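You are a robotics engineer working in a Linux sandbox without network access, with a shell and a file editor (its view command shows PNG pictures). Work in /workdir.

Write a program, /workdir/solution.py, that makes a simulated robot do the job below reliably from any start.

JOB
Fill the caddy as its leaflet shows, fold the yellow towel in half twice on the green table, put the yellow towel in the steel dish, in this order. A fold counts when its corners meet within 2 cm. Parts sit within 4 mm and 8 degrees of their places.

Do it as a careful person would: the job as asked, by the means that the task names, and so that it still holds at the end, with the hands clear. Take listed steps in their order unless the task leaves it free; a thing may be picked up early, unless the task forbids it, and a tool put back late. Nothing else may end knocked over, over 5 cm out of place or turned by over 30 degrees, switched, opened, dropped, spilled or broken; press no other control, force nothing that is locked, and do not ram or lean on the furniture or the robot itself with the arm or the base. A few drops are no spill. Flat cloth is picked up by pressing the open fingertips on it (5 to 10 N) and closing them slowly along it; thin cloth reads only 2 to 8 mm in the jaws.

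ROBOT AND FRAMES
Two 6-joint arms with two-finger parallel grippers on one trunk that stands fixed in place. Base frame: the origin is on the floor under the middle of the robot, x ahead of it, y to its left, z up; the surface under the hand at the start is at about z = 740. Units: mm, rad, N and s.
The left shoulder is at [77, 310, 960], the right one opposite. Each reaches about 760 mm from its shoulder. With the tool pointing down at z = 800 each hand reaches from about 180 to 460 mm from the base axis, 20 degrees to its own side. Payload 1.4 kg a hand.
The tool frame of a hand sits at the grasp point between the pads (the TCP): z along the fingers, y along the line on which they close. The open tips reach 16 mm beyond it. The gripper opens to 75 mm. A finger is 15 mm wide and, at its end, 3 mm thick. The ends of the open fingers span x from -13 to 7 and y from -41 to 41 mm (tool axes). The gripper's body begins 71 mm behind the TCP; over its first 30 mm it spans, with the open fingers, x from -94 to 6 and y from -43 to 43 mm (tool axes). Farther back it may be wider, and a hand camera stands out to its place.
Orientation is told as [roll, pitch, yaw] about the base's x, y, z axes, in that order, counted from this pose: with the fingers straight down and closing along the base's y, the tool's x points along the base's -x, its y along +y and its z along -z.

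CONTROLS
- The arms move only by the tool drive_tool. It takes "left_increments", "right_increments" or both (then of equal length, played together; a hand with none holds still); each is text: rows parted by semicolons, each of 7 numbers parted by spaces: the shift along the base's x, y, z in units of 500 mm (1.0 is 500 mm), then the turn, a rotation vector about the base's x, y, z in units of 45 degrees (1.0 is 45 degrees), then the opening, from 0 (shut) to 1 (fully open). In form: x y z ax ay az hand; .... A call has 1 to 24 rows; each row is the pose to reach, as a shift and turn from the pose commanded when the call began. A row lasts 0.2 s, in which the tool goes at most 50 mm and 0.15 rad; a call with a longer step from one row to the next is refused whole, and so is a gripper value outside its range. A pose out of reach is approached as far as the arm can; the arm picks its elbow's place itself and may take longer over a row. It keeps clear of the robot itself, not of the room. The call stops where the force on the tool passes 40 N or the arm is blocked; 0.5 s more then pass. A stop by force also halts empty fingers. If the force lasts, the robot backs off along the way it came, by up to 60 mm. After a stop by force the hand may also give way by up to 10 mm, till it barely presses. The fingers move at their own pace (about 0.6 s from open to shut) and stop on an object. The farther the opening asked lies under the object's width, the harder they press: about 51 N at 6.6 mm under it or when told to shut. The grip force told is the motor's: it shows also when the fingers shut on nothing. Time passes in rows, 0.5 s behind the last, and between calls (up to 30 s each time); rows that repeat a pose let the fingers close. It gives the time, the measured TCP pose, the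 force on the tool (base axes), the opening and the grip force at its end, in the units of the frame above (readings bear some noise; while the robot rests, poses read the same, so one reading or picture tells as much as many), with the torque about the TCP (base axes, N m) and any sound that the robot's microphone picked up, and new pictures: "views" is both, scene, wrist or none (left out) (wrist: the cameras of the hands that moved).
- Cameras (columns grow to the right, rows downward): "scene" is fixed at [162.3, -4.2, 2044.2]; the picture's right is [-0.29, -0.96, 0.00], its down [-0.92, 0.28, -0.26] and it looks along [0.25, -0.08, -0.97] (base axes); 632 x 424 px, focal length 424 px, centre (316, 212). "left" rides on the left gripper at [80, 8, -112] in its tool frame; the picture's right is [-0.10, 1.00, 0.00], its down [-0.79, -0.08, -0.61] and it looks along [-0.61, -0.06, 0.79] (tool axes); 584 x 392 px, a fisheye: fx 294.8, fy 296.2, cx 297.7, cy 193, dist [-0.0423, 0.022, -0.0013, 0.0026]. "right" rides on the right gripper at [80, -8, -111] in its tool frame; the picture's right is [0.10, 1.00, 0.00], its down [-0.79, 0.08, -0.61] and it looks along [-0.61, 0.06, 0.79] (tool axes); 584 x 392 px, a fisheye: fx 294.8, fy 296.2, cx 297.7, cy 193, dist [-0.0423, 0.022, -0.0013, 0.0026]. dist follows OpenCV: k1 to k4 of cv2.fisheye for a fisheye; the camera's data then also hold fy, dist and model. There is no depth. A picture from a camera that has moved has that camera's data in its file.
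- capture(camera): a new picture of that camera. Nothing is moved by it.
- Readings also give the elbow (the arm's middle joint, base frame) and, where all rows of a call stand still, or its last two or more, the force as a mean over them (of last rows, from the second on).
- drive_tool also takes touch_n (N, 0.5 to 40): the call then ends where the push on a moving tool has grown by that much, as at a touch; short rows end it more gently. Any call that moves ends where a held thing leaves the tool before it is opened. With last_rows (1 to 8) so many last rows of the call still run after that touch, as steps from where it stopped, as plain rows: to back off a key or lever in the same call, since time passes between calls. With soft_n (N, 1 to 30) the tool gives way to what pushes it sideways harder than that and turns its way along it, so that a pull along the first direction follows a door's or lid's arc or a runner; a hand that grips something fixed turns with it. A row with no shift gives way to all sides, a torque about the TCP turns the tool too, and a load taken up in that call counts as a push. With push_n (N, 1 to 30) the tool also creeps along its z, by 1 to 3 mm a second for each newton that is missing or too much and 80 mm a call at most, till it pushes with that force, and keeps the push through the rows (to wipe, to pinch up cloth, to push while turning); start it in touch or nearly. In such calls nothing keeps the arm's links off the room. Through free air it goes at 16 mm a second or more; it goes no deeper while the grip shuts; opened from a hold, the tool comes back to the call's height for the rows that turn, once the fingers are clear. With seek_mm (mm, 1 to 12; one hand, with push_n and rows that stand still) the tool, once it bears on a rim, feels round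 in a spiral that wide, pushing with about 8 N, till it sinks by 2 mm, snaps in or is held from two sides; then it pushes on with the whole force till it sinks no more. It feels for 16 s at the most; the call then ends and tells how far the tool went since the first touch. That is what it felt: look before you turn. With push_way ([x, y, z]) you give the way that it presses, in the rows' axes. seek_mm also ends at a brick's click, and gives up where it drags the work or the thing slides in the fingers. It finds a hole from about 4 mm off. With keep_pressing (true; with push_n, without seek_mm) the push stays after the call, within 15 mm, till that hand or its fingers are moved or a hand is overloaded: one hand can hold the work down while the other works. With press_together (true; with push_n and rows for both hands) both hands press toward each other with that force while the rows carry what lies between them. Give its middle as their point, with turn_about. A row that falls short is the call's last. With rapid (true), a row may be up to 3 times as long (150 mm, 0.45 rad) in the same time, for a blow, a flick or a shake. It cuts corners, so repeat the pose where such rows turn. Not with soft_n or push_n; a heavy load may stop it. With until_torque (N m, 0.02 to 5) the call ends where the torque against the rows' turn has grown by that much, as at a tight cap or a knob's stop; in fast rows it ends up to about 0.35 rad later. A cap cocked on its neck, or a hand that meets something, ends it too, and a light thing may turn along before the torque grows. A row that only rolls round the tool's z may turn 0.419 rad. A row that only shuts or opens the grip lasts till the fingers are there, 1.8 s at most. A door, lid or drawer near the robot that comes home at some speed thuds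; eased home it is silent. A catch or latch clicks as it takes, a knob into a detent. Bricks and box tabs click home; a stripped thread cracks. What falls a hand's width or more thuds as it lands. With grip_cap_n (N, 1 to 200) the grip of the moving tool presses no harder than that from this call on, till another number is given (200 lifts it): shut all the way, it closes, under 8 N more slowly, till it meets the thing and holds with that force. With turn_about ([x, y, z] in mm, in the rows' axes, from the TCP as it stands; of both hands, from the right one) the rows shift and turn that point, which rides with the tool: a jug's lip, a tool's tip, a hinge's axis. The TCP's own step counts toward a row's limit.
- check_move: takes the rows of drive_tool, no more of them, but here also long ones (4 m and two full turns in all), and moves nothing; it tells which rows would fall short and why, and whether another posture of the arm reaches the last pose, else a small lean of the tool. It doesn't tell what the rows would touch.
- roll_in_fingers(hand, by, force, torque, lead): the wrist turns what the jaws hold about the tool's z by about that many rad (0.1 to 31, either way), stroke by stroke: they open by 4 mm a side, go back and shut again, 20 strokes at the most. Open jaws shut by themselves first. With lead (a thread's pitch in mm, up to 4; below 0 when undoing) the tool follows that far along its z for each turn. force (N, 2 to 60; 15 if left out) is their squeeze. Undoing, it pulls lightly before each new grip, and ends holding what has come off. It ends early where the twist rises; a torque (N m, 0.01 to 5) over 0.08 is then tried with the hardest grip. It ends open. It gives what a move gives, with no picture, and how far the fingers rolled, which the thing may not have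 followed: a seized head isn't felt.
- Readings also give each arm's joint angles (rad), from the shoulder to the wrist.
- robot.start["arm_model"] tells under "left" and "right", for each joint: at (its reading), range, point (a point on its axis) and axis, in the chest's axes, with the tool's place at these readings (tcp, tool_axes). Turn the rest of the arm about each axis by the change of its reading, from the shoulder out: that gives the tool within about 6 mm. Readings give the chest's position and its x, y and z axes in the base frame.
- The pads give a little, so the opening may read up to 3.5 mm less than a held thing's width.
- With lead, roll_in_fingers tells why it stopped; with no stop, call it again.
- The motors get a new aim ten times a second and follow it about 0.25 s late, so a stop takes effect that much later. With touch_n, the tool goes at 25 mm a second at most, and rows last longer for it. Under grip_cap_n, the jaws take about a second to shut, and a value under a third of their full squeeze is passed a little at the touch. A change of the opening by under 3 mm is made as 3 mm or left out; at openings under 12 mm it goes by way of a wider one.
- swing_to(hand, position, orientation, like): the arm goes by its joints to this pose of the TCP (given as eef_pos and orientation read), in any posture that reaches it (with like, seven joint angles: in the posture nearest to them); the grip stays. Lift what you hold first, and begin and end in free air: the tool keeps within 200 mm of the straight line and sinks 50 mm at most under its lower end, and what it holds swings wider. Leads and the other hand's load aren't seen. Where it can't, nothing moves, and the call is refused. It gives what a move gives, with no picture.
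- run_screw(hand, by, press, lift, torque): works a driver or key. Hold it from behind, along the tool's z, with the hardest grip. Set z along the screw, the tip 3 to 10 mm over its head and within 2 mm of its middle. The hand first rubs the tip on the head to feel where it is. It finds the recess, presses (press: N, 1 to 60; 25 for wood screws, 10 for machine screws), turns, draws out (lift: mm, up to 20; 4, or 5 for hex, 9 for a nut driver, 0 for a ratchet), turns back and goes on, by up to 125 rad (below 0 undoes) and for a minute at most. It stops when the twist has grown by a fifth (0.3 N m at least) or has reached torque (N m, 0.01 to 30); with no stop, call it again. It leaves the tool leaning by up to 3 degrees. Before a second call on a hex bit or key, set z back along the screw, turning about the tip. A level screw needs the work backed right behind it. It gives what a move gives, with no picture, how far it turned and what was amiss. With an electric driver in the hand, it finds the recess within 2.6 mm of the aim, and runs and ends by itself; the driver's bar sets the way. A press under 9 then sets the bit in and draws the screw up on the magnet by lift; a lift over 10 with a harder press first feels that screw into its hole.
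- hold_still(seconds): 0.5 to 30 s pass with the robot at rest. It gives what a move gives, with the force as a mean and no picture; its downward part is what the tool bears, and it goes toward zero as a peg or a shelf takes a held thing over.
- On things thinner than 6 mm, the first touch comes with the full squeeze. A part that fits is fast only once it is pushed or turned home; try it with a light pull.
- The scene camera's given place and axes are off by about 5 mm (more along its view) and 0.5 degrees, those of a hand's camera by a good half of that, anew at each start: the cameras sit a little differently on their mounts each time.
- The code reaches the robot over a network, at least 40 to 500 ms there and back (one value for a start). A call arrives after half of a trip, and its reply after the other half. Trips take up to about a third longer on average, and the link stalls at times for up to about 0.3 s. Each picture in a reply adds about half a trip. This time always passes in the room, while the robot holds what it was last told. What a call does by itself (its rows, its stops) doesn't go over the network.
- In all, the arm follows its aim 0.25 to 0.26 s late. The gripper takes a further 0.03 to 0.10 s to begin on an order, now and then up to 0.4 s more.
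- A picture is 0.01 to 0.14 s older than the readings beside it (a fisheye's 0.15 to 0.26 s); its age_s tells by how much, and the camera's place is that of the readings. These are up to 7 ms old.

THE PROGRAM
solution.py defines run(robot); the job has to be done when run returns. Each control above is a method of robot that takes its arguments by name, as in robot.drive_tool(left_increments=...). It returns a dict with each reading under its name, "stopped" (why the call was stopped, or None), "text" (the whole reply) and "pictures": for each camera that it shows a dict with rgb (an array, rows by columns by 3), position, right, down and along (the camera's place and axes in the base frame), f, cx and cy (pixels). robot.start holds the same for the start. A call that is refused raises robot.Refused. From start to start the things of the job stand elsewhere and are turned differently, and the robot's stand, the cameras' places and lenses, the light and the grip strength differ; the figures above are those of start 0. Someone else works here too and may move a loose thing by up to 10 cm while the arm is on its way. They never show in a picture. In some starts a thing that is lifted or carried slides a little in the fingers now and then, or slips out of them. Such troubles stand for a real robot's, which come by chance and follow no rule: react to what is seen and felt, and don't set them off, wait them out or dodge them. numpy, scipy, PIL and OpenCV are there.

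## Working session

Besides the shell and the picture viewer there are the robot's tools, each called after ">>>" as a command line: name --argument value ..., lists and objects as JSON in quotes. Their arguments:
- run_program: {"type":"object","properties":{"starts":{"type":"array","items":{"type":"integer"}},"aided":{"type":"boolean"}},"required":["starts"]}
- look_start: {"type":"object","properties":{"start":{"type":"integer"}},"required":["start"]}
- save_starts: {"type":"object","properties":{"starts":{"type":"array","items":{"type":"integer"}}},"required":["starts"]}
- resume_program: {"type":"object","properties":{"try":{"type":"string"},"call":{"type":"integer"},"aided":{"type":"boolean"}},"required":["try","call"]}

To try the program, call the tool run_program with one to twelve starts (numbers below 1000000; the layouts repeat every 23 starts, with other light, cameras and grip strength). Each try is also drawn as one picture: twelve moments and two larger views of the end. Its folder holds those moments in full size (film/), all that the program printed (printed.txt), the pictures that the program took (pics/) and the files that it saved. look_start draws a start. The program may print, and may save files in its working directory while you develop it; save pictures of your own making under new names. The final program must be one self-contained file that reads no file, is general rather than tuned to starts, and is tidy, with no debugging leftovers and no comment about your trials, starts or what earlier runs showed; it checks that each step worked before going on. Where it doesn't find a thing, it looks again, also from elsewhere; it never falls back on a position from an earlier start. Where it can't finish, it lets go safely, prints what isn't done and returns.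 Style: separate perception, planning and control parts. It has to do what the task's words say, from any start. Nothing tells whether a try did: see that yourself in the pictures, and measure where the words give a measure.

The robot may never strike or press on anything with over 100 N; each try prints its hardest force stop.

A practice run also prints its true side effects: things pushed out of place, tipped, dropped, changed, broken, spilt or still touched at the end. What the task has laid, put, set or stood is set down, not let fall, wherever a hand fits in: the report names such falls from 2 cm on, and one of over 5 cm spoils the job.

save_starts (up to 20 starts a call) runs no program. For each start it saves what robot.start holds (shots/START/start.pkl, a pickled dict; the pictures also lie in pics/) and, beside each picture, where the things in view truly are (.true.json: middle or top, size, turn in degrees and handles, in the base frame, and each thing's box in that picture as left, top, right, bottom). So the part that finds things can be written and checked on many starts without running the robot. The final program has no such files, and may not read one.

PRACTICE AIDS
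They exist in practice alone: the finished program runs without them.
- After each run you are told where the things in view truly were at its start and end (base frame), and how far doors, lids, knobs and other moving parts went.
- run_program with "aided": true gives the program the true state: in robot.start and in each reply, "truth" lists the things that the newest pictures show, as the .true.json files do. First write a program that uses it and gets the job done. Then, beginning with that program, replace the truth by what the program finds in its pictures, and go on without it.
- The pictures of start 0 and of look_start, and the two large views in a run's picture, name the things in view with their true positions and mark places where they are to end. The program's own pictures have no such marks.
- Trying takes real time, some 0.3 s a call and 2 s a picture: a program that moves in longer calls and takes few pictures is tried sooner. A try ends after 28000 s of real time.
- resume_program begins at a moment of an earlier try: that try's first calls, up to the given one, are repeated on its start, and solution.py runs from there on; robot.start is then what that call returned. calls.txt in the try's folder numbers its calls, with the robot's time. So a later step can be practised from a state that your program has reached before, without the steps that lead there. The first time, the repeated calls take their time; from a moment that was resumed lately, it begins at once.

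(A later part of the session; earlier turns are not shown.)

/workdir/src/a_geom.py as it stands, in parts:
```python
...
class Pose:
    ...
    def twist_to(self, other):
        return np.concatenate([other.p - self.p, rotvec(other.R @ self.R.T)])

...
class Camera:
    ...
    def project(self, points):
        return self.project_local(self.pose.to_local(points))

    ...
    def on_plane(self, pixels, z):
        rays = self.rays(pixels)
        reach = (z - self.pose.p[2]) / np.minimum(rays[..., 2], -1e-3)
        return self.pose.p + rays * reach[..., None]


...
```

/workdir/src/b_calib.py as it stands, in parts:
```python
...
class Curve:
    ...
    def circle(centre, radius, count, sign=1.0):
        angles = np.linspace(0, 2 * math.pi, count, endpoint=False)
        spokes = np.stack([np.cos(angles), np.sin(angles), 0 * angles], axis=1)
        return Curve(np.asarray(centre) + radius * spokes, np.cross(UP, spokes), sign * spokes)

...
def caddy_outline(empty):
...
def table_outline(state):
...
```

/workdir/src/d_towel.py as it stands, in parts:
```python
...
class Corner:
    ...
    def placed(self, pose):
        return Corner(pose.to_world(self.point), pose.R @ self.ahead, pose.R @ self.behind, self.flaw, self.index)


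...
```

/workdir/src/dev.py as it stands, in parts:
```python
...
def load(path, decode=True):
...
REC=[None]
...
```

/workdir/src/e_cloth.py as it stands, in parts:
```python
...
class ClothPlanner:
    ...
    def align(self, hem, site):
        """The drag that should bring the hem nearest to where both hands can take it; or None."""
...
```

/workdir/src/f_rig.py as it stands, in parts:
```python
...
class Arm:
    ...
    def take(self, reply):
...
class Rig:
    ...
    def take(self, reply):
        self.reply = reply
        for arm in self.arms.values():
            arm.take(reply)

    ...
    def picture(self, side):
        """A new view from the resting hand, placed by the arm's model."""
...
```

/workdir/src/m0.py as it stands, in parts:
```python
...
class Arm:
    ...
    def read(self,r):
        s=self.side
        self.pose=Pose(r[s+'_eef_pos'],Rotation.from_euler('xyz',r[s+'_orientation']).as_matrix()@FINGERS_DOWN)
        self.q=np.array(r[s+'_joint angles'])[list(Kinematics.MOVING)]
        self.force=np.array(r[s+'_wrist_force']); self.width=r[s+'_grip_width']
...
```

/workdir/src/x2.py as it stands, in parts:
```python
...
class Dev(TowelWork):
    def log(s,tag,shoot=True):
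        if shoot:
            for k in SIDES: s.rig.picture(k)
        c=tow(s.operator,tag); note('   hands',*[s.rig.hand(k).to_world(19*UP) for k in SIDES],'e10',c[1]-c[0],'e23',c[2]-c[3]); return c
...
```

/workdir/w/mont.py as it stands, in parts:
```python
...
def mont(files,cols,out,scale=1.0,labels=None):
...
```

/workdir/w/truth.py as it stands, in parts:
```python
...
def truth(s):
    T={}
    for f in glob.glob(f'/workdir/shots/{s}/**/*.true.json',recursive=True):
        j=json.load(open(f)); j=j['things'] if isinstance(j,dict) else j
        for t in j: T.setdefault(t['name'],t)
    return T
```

```bash
cd /workdir; cat > w/replay.py <<'E'
"""replay a logged run offline with the current code; stops where the call names differ"""
import sys,os,pickle; sys.path.insert(0,'/workdir/src'); sys.path.insert(0,'/workdir/w')
import dev,numpy as np
class End(Exception): pass
class Replay:
    class Refused(Exception): pass
    def __init__(s,run,n=0,last=10**9):
        s.L={l[0]:l for l in dev.load(f'/workdir/runs/{run}/log.pkl')}; s.n=n; s.start=s.L[min(s.L)][3]; s.truth={}; s.last_=last
        for k in sorted(s.L):
            if k<=n: s._t(s.L[k][3])
        dev.REC[0]=s
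    def _t(s,r):
        for th in r.get('truth') or []: s.truth[th['name']]=dict(th,call=s.n)
    def __getattr__(s,name):
        if name.startswith('_'): raise AttributeError(name)
        def call(**kw):
            s.n+=1
            if s.n not in s.L or s.n>s.last_: raise End(s.n)
            l=s.L[s.n]
            if l[1]!=name: raise End(f'{s.n}: {name} vs logged {l[1]}')
            s._t(l[3]); return l[3]
        return call
E
cat > w/v1.py <<'E'
import sys; sys.path.insert(0,'/workdir/w'); from replay import *
os.makedirs('/tmp/rp',exist_ok=True); os.chdir('/tmp/rp'); open('dbg.txt','w')
from x2 import *
run=sys.argv[1]; op,n,truth=pickle.load(open(f'/workdir/runs/{run}/state_caddy.pkl','rb'))[:3]
R=Replay(run,n); op.rig.robot=R; cal=op.calibration
t=R.truth['green table']['top']; c=R.truth['wooden caddy']; print('table',cal.state[cal.TABLE]*[1,1,57],t,'caddy',cal.state[cal.CADDY],c['centre'])
for k in sorted(R.L):
    l=R.L[k]
    if k>n and l[1]=='capture':
        side=l[2]['camera']; j=max(i for i in R.L if i<k and R.L[i][1]!='capture'); op.rig.take(R.L[j][3]); R.n=k-1
        v=op.rig.picture(side); p0=v.camera.pose
        if R.L[k-1][1]=='capture' and R.L[k-1][2]['camera']=='left' and False: continue
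        s0=cal.state.copy(); C0=cal.covariance.copy(); f=op.scene.align(v); d=p0.twist_to(v.camera.pose)
        mv=v.camera.on_plane(np.array([290.,100]),743)-v.camera.at(p0).on_plane(np.array([290.,100]),743)
        print(k,side,'cam',p0.p.round(),'age',round(l[3]['pictures'][side].get('age_s',0),2),'found',f,'d',d*[1,1,1,57,57,57],'mv',mv[:2],'tab',(cal.state-s0)[cal.TABLE]*[1,1,57])
        cal.state,cal.covariance=s0,C0
E
python w/v1.py 019_start44; python w/v1.py 019_start35
```

```text
table [ 548.7 -147.5    0.1] [560.0, -150.0, 740.0] caddy [285.8 252.   -1.6] [298.0, 250.0, 752.0]
127 right cam [ 128. -278. 1161.] age 0.21 found True d [ 0.2 -0.1  0.3  0.1 -0.2 -0. ] mv [3.3 0.6] tab [0.1 0.1 0. ]
129 right cam [ 356. -183. 1104.] age 0.22 found True d [ 0.8 -0.3 -1.  -0.1  0.1 -0.1] mv [-0.3 -1.6] tab [0.1 0.3 0. ]
131 right cam [ 367. -310.  966.] age 0.22 found None d [ 0.1 -0.  -0.2  0.   0.1  0. ] mv [-0.3 -0. ] tab [0.  0.1 0. ]
148 right cam [ 284.  -93. 1162.] age 0.21 found None d [ 0.3  0.1 -0.1 -0.  -0.1 -0. ] mv [ 1.2 -0.1] tab [-0.   0.1  0. ]
150 right cam [ 524. -253. 1104.] age 0.23 found None d [ 0.4  0.1 -1.3 -0.1  0.   0. ] mv [ 0.2 -0.1] tab [0.1 0.2 0. ]
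152 right cam [ 394. -358.  963.] age 0.23 found None d [ 1.5 -0.3 -1.7 -0.   0.  -0. ] mv [ 1.2 -1. ] tab [-0.  0. -0.]
168 right cam [ 178. -282. 1162.] age 0.22 found True d [ 0.1  0.  -0.   0.  -0.1  0. ] mv [0.8 0.6] tab [ 0. -0.  0.]
170 right cam [ 247.  -63. 1163.] age 0.2 found None d [ 0.3  0.1  0.   0.  -0.1  0. ] mv [1.7 0.3] tab [0.  0.1 0. ]
173 left cam [418. 103. 966.] age 0.18 found None d [-0.1 -0.   0.   0.   0.  -0. ] mv [-0.2 -0. ] tab [-0. -0. -0.]
182 right cam [ 335. -311.  949.] age 0.23 found None d [ 1.4 -0.3 -0.9 -0.   0.1 -0. ] mv [ 1.  -0.9] tab [-0.4 -0.4 -0. ]
192 left cam [ 262.  155. 1205.] age 0.18 found None d [-0.1 -0.1 -0.  -0.   0.  -0.1] mv [-0.8 -0.1] tab [ 0. -0. -0.]
193 right cam [ 259. -312. 1196.] age 0.22 found False d [ 0.4  0.1  0.1  0.1 -0.1  0.1] mv [0.8 1.4] tab [0. 0. 0.]
195 left cam [505. 137. 986.] age 0.18 found None d [-0.2 -0.5  0.5 -0.2  0.  -0.1] mv [-0.4 -1.8] tab [ 0.  0. -0.]
196 right cam [ 541. -294.  984.] age 0.21 found None d [ 0.8  0.1 -2.6  0.   0.2  0.1] mv [-0.2 -1.3] tab [0.3 0.5 0. ]
199 left cam [382. 119. 926.] age 0.17 found None d [-0.  -0.1  0.1 -0.1 -0.  -0. ] mv [-0.  -0.3] tab [-0. -0. -0.]
200 right cam [ 382. -296.  911.] age 0.23 found None d [ 1.2 -0.1 -0.6  0.1 -0.2  0. ] mv [ 1.8 -0.1] tab [-0.2 -0.1  0. ]
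202 left cam [331. 126. 908.] age 0.17 found None d [-0.  -0.1  0.  -0.   0.  -0. ] mv [-0.1 -0.2] tab [-0. -0. -0.]
203 right cam [ 359. -289.  891.] age 0.21 found None d [ 1.4 -0.  -0.5  0.1 -0.2 -0. ] mv [ 2.  -0.1] tab [-0.2 -0.2 -0. ]
210 left cam [293. 124. 920.] age 0.16 found None d [ 0.1 -0.  -0.  -0.  -0.   0. ] mv [ 0.2 -0.1] tab [-0.  0. -0.]
211 right cam [ 318. -292.  903.] age 0.23 found None d [ 1.3  0.1 -0.4  0.1 -0.2 -0. ] mv [1.8 0. ] tab [-0.2 -0.2 -0. ]
215 right cam [  90. -194. 1101.] age 0.21 found True d [ 0.1 -0.1  0.7  0.2 -0.3 -0. ] mv [4.2 2. ] tab [0.2 0.2 0. ]
217 right cam [ 296.  -94. 1105.] age 0.2 found True d [ 1.  -0.3 -0.5  0.   0.1 -0.1] mv [ 0.2 -1. ] tab [-0.1 -0.2 -0. ]
220 right cam [ 249. -185.  948.] age 0.23 found None d [0. 0. 0. 0. 0. 0.] mv [0. 0.] tab [0. 0. 0.]
227 left cam [308. 412. 927.] age 0.17 found None d [ 0.1  0.3  0.2  0.1 -0.1  0.1] mv [0.7 1.2] tab [-0.  0.  0.]
228 right cam [ 244. -229. 1122.] age 0.2 found True d [ 0.1 -0.2 -0.3 -0.   0.   0. ] mv [-0.3 -0.3] tab [ 0.1  0.1 -0. ]
230 left cam [308. 412. 927.] age 0.17 found None d [ 0.1  0.3  0.2  0.1 -0.1  0.1] mv [0.8 1.2] tab [-0.  0.  0.]
231 right cam [246. -48. 958.] age 0.21 found True d [ 1.1  0.2 -0.4 -0.1  0.1 -0.1] mv [ 0.6 -0.3] tab [-0.1  0.1  0. ]
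233 left cam [308. 412. 927.] age 0.17 found None d [ 0.1  0.3  0.2  0.1 -0.1  0.1] mv [0.6 1.2] tab [-0.  0.  0.]
234 right cam [ 249. -141.  921.] age 0.23 found None d [0. 0. 0. 0. 0. 0.] mv [0. 0.] tab [0. 0. 0.]
241 left cam [308. 412. 927.] age 0.16 found None d [ 0.1  0.2  0.2  0.1 -0.1  0.1] mv [0.7 0.7] tab [-0.  0.  0.]
242 right cam [ 288. -161.  930.] age 0.21 found None d [0. 0. 0. 0. 0. 0.] mv [0. 0.] tab [0. 0. 0.]
245 right cam [ 256. -128. 1103.] age 0.23 found True d [ 0.3  0.   0.3 -0.  -0.1 -0.1] mv [ 0.8 -0.2] tab [-0.1 -0.  -0. ]
247 right cam [ 191. -172. 1103.] age 0.22 found None d [0. 0. 0. 0. 0. 0.] mv [0. 0.] tab [0. 0. 0.]
250 right cam [ 257. -139.  959.] age 0.23 found None d [ 0.1 -0.  -0.2 -0.   0.1 -0. ] mv [-0.4 -0.2] tab [-0.  0.  0.]
258 left cam [333. 310. 927.] age 0.16 found None d [ 0.2  0.4  0.2  0.1 -0.1  0.1] mv [0.9 1.4] tab [ 0. -0.  0.]
259 right cam [ 257. -137. 1004.] age 0.23 found None d [ 0.1 -0.  -0.2 -0.   0.1 -0. ] mv [-0.4 -0.2] tab [0. 0. 0.]
270 right cam [ 258. -593. 1162.] age 0.21 found None d [ 0.5  0.1 -0.3  0.1  0.   0.1] mv [-0.   1.3] tab [ 0. -0.  0.]
table [ 574.8 -237.5    1.3] [560.0, -250.0, 740.0] caddy [307.5 221.   -1.6] [304.0, 214.0, 752.0]
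136 right cam [ 217. -306. 1103.] age 0.23 found False d [ 0.   0.  -0.1  0.   0.   0. ] mv [-0.1  0.1] tab [0. 0. 0.]
138 right cam [ 411. -357. 1039.] age 0.25 found None d [-0. -0.  0. -0. -0. -0.] mv [ 0.1 -0.1] tab [ 0. -0.  0.]
140 right cam [ 503. -154.  966.] age 0.23 found None d [-0.3  0.2 -0.  -0.1 -0.1  0. ] mv [ 0.2 -0.4] tab [-0.  -0.1 -0. ]
156 right cam [ 130. -378. 1161.] age 0.24 found True d [ 0.1 -0.  -0.4 -0.1 -0.1 -0.1] mv [ 1.5 -0.8] tab [-0.1 -0.1 -0. ]
158 right cam [ 264. -221. 1104.] age 0.24 found True d [ 0.2  0.   0.   0.  -0.1 -0.1] mv [ 1.1 -0.1] tab [-0.1 -0.1 -0. ]
161 right cam [ 601. -356.  960.] age 0.25 found None d [-0.1 -0.  -0.1  0.   0.   0. ] mv [-0.1  0.1] tab [0. 0. 0.]
178 right cam [ 182. -124. 1162.] age 0.23 found None d [0. 0. 0. 0. 0. 0.] mv [0. 0.] tab [0. 0. 0.]
180 right cam [ 343.   15. 1047.] age 0.23 found None d [ 0.3 -0.  -0.1  0.  -0.1 -0. ] mv [0.9 0. ] tab [-0.  0. -0.]
182 right cam [ 469. -347.  969.] age 0.24 found None d [ 0.1  0.1 -0.4  0.1 -0.1  0. ] mv [0.4 0.6] tab [-0.  0. -0.]
197 right cam [ 134. -271. 1163.] age 0.23 found True d [-0.1  0.2  0.5  0.2 -0.2  0.1] mv [3.1 2.9] tab [0.1 0.  0. ]
199 right cam [ 224. -158. 1164.] age 0.23 found True d [ 0.4  0.3  0.2  0.1 -0.1 -0. ] mv [2.1 1.9] tab [ 0.  -0.2 -0. ]
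201 right cam [ 253.  117. 1163.] age 0.23 found True d [ 0.   0.1 -0.2 -0.1  0.  -0.1] mv [-0.2 -0.6] tab [ 0.  -0.1 -0. ]
203 right cam [ 355.   40. 1106.] age 0.23 found True d [-0.6  0.7 -0.2  0.   0.2  0. ] mv [-2.3  0.9] tab [ 0.  -0.2 -0. ]
205 right cam [414. -68. 932.] age 0.25 found None d [-0.3  0.3 -0.4  0.1  0.2 -0. ] mv [-1.7  0.5] tab [-0.  0.  0.]
221 right cam [ 253. -233. 1162.] age 0.25 found False d [-0.2  0.2  0.1  0.1  0.   0.1] mv [-0.8  1.3] tab [-0. -0. -0.]
223 right cam [ 331. -287. 1164.] age 0.23 found True d [ 0.7  0.3 -0.1  0.2 -0.  -0. ] mv [1.5 1.8] tab [-0.2 -0.3 -0. ]
225 right cam [ 228. -128. 1163.] age 0.23 found None d [-0.1  0.1  0.2  0.1 -0.1  0. ] mv [1.3 1.3] tab [0. 0. 0.]
227 right cam [ 440. -179. 1163.] age 0.24 found None d [-0.   0.3 -0.1  0.1  0.1  0.1] mv [-0.8  1.7] tab [-0.  -0.1 -0. ]
229 right cam [ 384. -180.  969.] age 0.25 found None d [-0.1 -0.   0.1 -0.  -0.  -0. ] mv [ 0.1 -0.2] tab [-0.  -0.1 -0. ]
243 right cam [ 226. -230. 1160.] age 0.25 found True d [-0.1  0.4  0.4  0.1 -0.1  0.1] mv [1.5 2.5] tab [ 0. -0.  0.]
245 right cam [ 332. -107. 1108.] age 0.24 found False d [ 0.2 -0.  -0.   0.  -0.  -0. ] mv [ 0.6 -0. ] tab [ 0. -0. -0.]
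248 left cam [371.  82. 961.] age 0.19 found None d [-0.3 -0.2  0.3 -0.1  0.  -0.1] mv [-0.5 -0.8] tab [-0. -0.  0.]
258 right cam [ 559. -270.  966.] age 0.22 found None d [ 0.3 -0.  -0.  -0.1 -0.1  0. ] mv [ 0.6 -0.3] tab [-0.  0. -0.]
267 left cam [ 262.  127. 1192.] age 0.18 found None d [ 0.2  0.   0.1 -0.  -0.   0. ] mv [ 0.9 -0.3] tab [-0. -0.  0.]
268 right cam [ 249. -349. 1197.] age 0.24 found False d [ 0.2  0.2 -0.   0.1  0.   0.1] mv [-0.3  1.2] tab [-0.1 -0.  -0. ]
270 left cam [504. 109. 978.] age 0.18 found None d [-0.1 -0.3  0.2 -0.1  0.  -0.1] mv [-0.2 -1.1] tab [-0.  0.  0.]
271 right cam [ 539. -331.  992.] age 0.23 found None d [ 0.1  0.  -0.7  0.1  0.1  0. ] mv [-0.4 -0. ] tab [-0.1 -0.1 -0. ]
274 left cam [384.  87. 924.] age 0.19 found None d [ 0.  -0.1  0.1 -0.1 -0.  -0. ] mv [ 0.1 -0.3] tab [-0. -0. -0.]
275 right cam [ 387. -333.  914.] age 0.24 found None d [ 0.7 -0.  -0.1  0.1 -0.2 -0. ] mv [1.3 0.2] tab [-0.1  0.  -0. ]
278 left cam [ 262.  128. 1192.] age 0.19 found None d [-0.1 -0.1 -0.1  0.   0.  -0.1] mv [-1. -0.] tab [0. 0. 0.]
279 right cam [ 246. -351. 1199.] age 0.22 found False d [ 0.1  0.2 -0.1  0.   0.1  0.1] mv [-1.3  0.6] tab [-0. -0. -0.]
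281 left cam [503. 108. 981.] age 0.18 found None d [-0.2 -0.3  0.3 -0.1  0.  -0.1] mv [-0.4 -1.2] tab [-0.   0.1  0. ]
282 right cam [ 538. -333.  990.] age 0.23 found None d [ 0.   0.  -0.6  0.1  0.1  0. ] mv [-0.4  0. ] tab [-0.  -0.1 -0. ]
285 left cam [382.  88. 923.] age 0.18 found None d [ 0. -0.  0. -0. -0. -0.] mv [ 0.  -0.2] tab [-0. -0. -0.]
286 right cam [ 384. -333.  915.] age 0.25 found None d [ 0.7  0.  -0.1  0.1 -0.2 -0. ] mv [1.2 0.2] tab [-0.1  0.  -0. ]
288 left cam [341.  96. 904.] age 0.17 found None d [ 0.2 -0.  -0.  -0.  -0.  -0. ] mv [ 0.3 -0.1] tab [-0. -0. -0.]
289 right cam [ 321. -324.  896.] age 0.23 found None d [ 0.9  0.1 -0.   0.1 -0.2  0. ] mv [1.4 0.5] tab [-0.1 -0.  -0. ]
296 left cam [302.  99. 916.] age 0.17 found None d [ 0.2  0.  -0.  -0.  -0.   0. ] mv [ 0.3 -0.1] tab [-0.  0. -0.]
297 right cam [ 278. -323.  907.] age 0.22 found None d [ 1.   0.2  0.1  0.  -0.2  0. ] mv [1.5 0.4] tab [-0.1 -0.1 -0. ]
300 right cam [  84. -206. 1100.] age 0.22 found True d [ 0.   0.2  0.2  0.1 -0.1  0. ] mv [1.1 1. ] tab [0. 0. 0.]
302 right cam [ 306. -151. 1104.] age 0.23 found True d [-0.1  0.5  0.4  0.1 -0.1  0.1] mv [0.9 2. ] tab [-0.1 -0.1 -0. ]
305 right cam [268.  18. 953.] age 0.25 found True d [-0.  -0.5 -0.4 -0.  -0.1  0. ] mv [ 0.2 -0.6] tab [ 0.  -0.1 -0. ]
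313 left cam [345. 380. 924.] age 0.16 found None d [ 0.2  0.3  0.1  0.1 -0.1  0. ] mv [0.6 0.9] tab [-0. -0. -0.]
314 right cam [ 258. -180.  934.] age 0.23 found True d [-0.4 -0.2 -0.6 -0.2  0.   0. ] mv [-1.1 -1.6] tab [-0.1 -0.2 -0. ]
316 left cam [345. 380. 924.] age 0.18 found None d [ 0.2  0.2  0.1  0.1 -0.1  0. ] mv [0.5 0.8] tab [-0. -0. -0.]
317 right cam [ 250. -282.  851.] age 0.23 found None d [0. 0. 0. 0. 0. 0.] mv [0. 0.] tab [0. 0. 0.]
319 left cam [345. 380. 924.] age 0.19 found None d [ 0.2  0.2  0.1  0.1 -0.1  0. ] mv [0.5 0.9] tab [-0. -0. -0.]
320 right cam [ 252. -262.  873.] age 0.23 found None d [0. 0. 0. 0. 0. 0.] mv [0. 0.] tab [0. 0. 0.]
322 left cam [345. 380. 924.] age 0.19 found None d [ 0.2  0.2  0.1  0.  -0.1  0. ] mv [0.6 0.5] tab [-0. -0.  0.]
323 right cam [ 249. -345.  941.] age 0.25 found None d [0. 0. 0. 0. 0. 0.] mv [0. 0.] tab [0. 0. 0.]
326 right cam [ 235. -157. 1101.] age 0.24 found True d [ 0.6  0.1 -0.3 -0.  -0.2 -0. ] mv [ 1.9 -0. ] tab [-0.3 -0.1 -0. ]
328 right cam [ 442. -299. 1043.] age 0.25 found None d [ 0.1  0.1 -0.3  0.1 -0.   0.1] mv [0.2 0.6] tab [-0.1 -0.  -0. ]
331 right cam [ 266. -164.  959.] age 0.23 found None d [-0. -0. -0. -0.  0. -0.] mv [-0.2 -0.1] tab [-0. -0. -0.]
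339 left cam [336. 271. 925.] age 0.19 found None d [ 0.3  0.3  0.1  0.1 -0.1  0.1] mv [1.  0.8] tab [-0. -0. -0.]
340 right cam [ 264. -162. 1000.] age 0.25 found False d [ 0.  0.  0.  0. -0.  0.] mv [0.1 0. ] tab [0. 0. 0.]
352 right cam [ 308. -467. 1101.] age 0.25 found None d [ 1.  -0.2 -0.8  0.   0.2  0.1] mv [-0.1  0.6] tab [-0.5 -0.2 -0.1]
```

```bash
cd /workdir; cat > w/v2.py <<'E'
import sys; sys.path.insert(0,'/workdir/w'); from replay import *
os.makedirs('/tmp/rp',exist_ok=True); os.chdir('/tmp/rp'); open('dbg.txt','w')
from x2 import *; from mont import mont
ims=[];lab=[]
for spec in sys.argv[1:]:
  run,calls=spec.split(':'); op,n,truth=pickle.load(open(f'/workdir/runs/{run}/state_caddy.pkl','rb'))[:3]
  R=Replay(run,n); op.rig.robot=R; cal=op.calibration
  for k in map(int,calls.split(',')):
    l=R.L[k]; side=l[2]['camera']; j=max(i for i in R.L if i<k and R.L[i][1]!='capture'); op.rig.take(R.L[j][3]); R.n=k-1
    v=op.rig.picture(side); im=np.nan_to_num(v.whole).clip(0,255).astype(np.uint8)[...,::-1].copy()
    T={t['name']:t for t in l[3]['truth']}
    print(k,'moved since last reply',op.rig.arms[side].read.twist_to(v.tool_read)*[1,1,1,57,57,57],'t',R.L[j][3]['t'],l[3].get('t'),R.L[j][1],R.L[j][2].get(side+'_increments','')[-150:])
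    if 'yellow towel' in T:
      for q in v.camera.project(np.array(T['yellow towel']['own_corners'],float)): cv2.circle(im,(int(q[0]),int(q[1])),2,(0,0,255),-1)
    for q in v.camera.project(np.vstack([table_outline(cal.state[cal.TABLE]).points,caddy_outline(()).placed(cal.caddy).points])): cv2.circle(im,(int(np.clip(q[0],-9,999)),int(np.clip(q[1],-9,999))),1,(255,0,0),-1)
    ims.append(im); lab.append(f'{run[-2:]} {k}')
mont(ims,3,'/workdir/w/a.png',scale=1,labels=lab)
E
python w/v2.py 019_start44:215,217,245 019_start35:136,138,300
```

```text
215 moved since last reply [ 0.  -0.2 -0.6  0.1  0.   0. ] t 388.1 None swing_to 
217 moved since last reply [ 0.8 -0.2 -0.   0.1  0.   0. ] t 390.8 None drive_tool -0.25092 0.03296 0.53671 1.00000; 0.34365 0.25313 -0.04116 -0.30376 0.04663 0.67558 1.00000; 0.34365 0.25313 -0.04116 -0.30376 0.04663 0.67558 1.00000
245 moved since last reply [ 0.2  0.   0.   0.  -0.   0.1] t 434.3 None drive_tool 30 0.00511 0.00775 0.01381 1.00000; -0.06876 0.07268 0.34420 0.00446 0.00608 0.01718 1.00000; -0.06876 0.07268 0.34420 0.00446 0.00608 0.01718 1.00000
136 moved since last reply [ 0.4  0.1  0.  -0.1 -0.  -0. ] t 298.3 None drive_tool 0.04510 -0.10757 0.89169 1.00000; 0.11651 0.39993 0.08224 -0.04565 -0.12164 0.98165 1.00000; 0.11651 0.39993 0.08224 -0.04565 -0.12164 0.98165 1.00000
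138 moved since last reply [ 1.2 -0.1 -0.3 -0.1 -0.3  0.1] t 301.4 None drive_tool  -0.00370 -0.13956 1.00000; 0.38554 -0.13546 -0.11770 -0.00151 -0.00575 -0.17651 1.00000; 0.38554 -0.13546 -0.11770 -0.00151 -0.00575 -0.17651 1.00000
300 moved since last reply [ 0.   0.1 -0.1 -0.1 -0.1  0.1] t 625.4 None drive_tool 8735 -0.09038 -1.65084 1.00000; -0.13849 0.08793 0.41628 0.13390 -0.07887 -1.81597 1.00000; -0.13849 0.08793 0.41628 0.13390 -0.07887 -1.81597 1.00000
```

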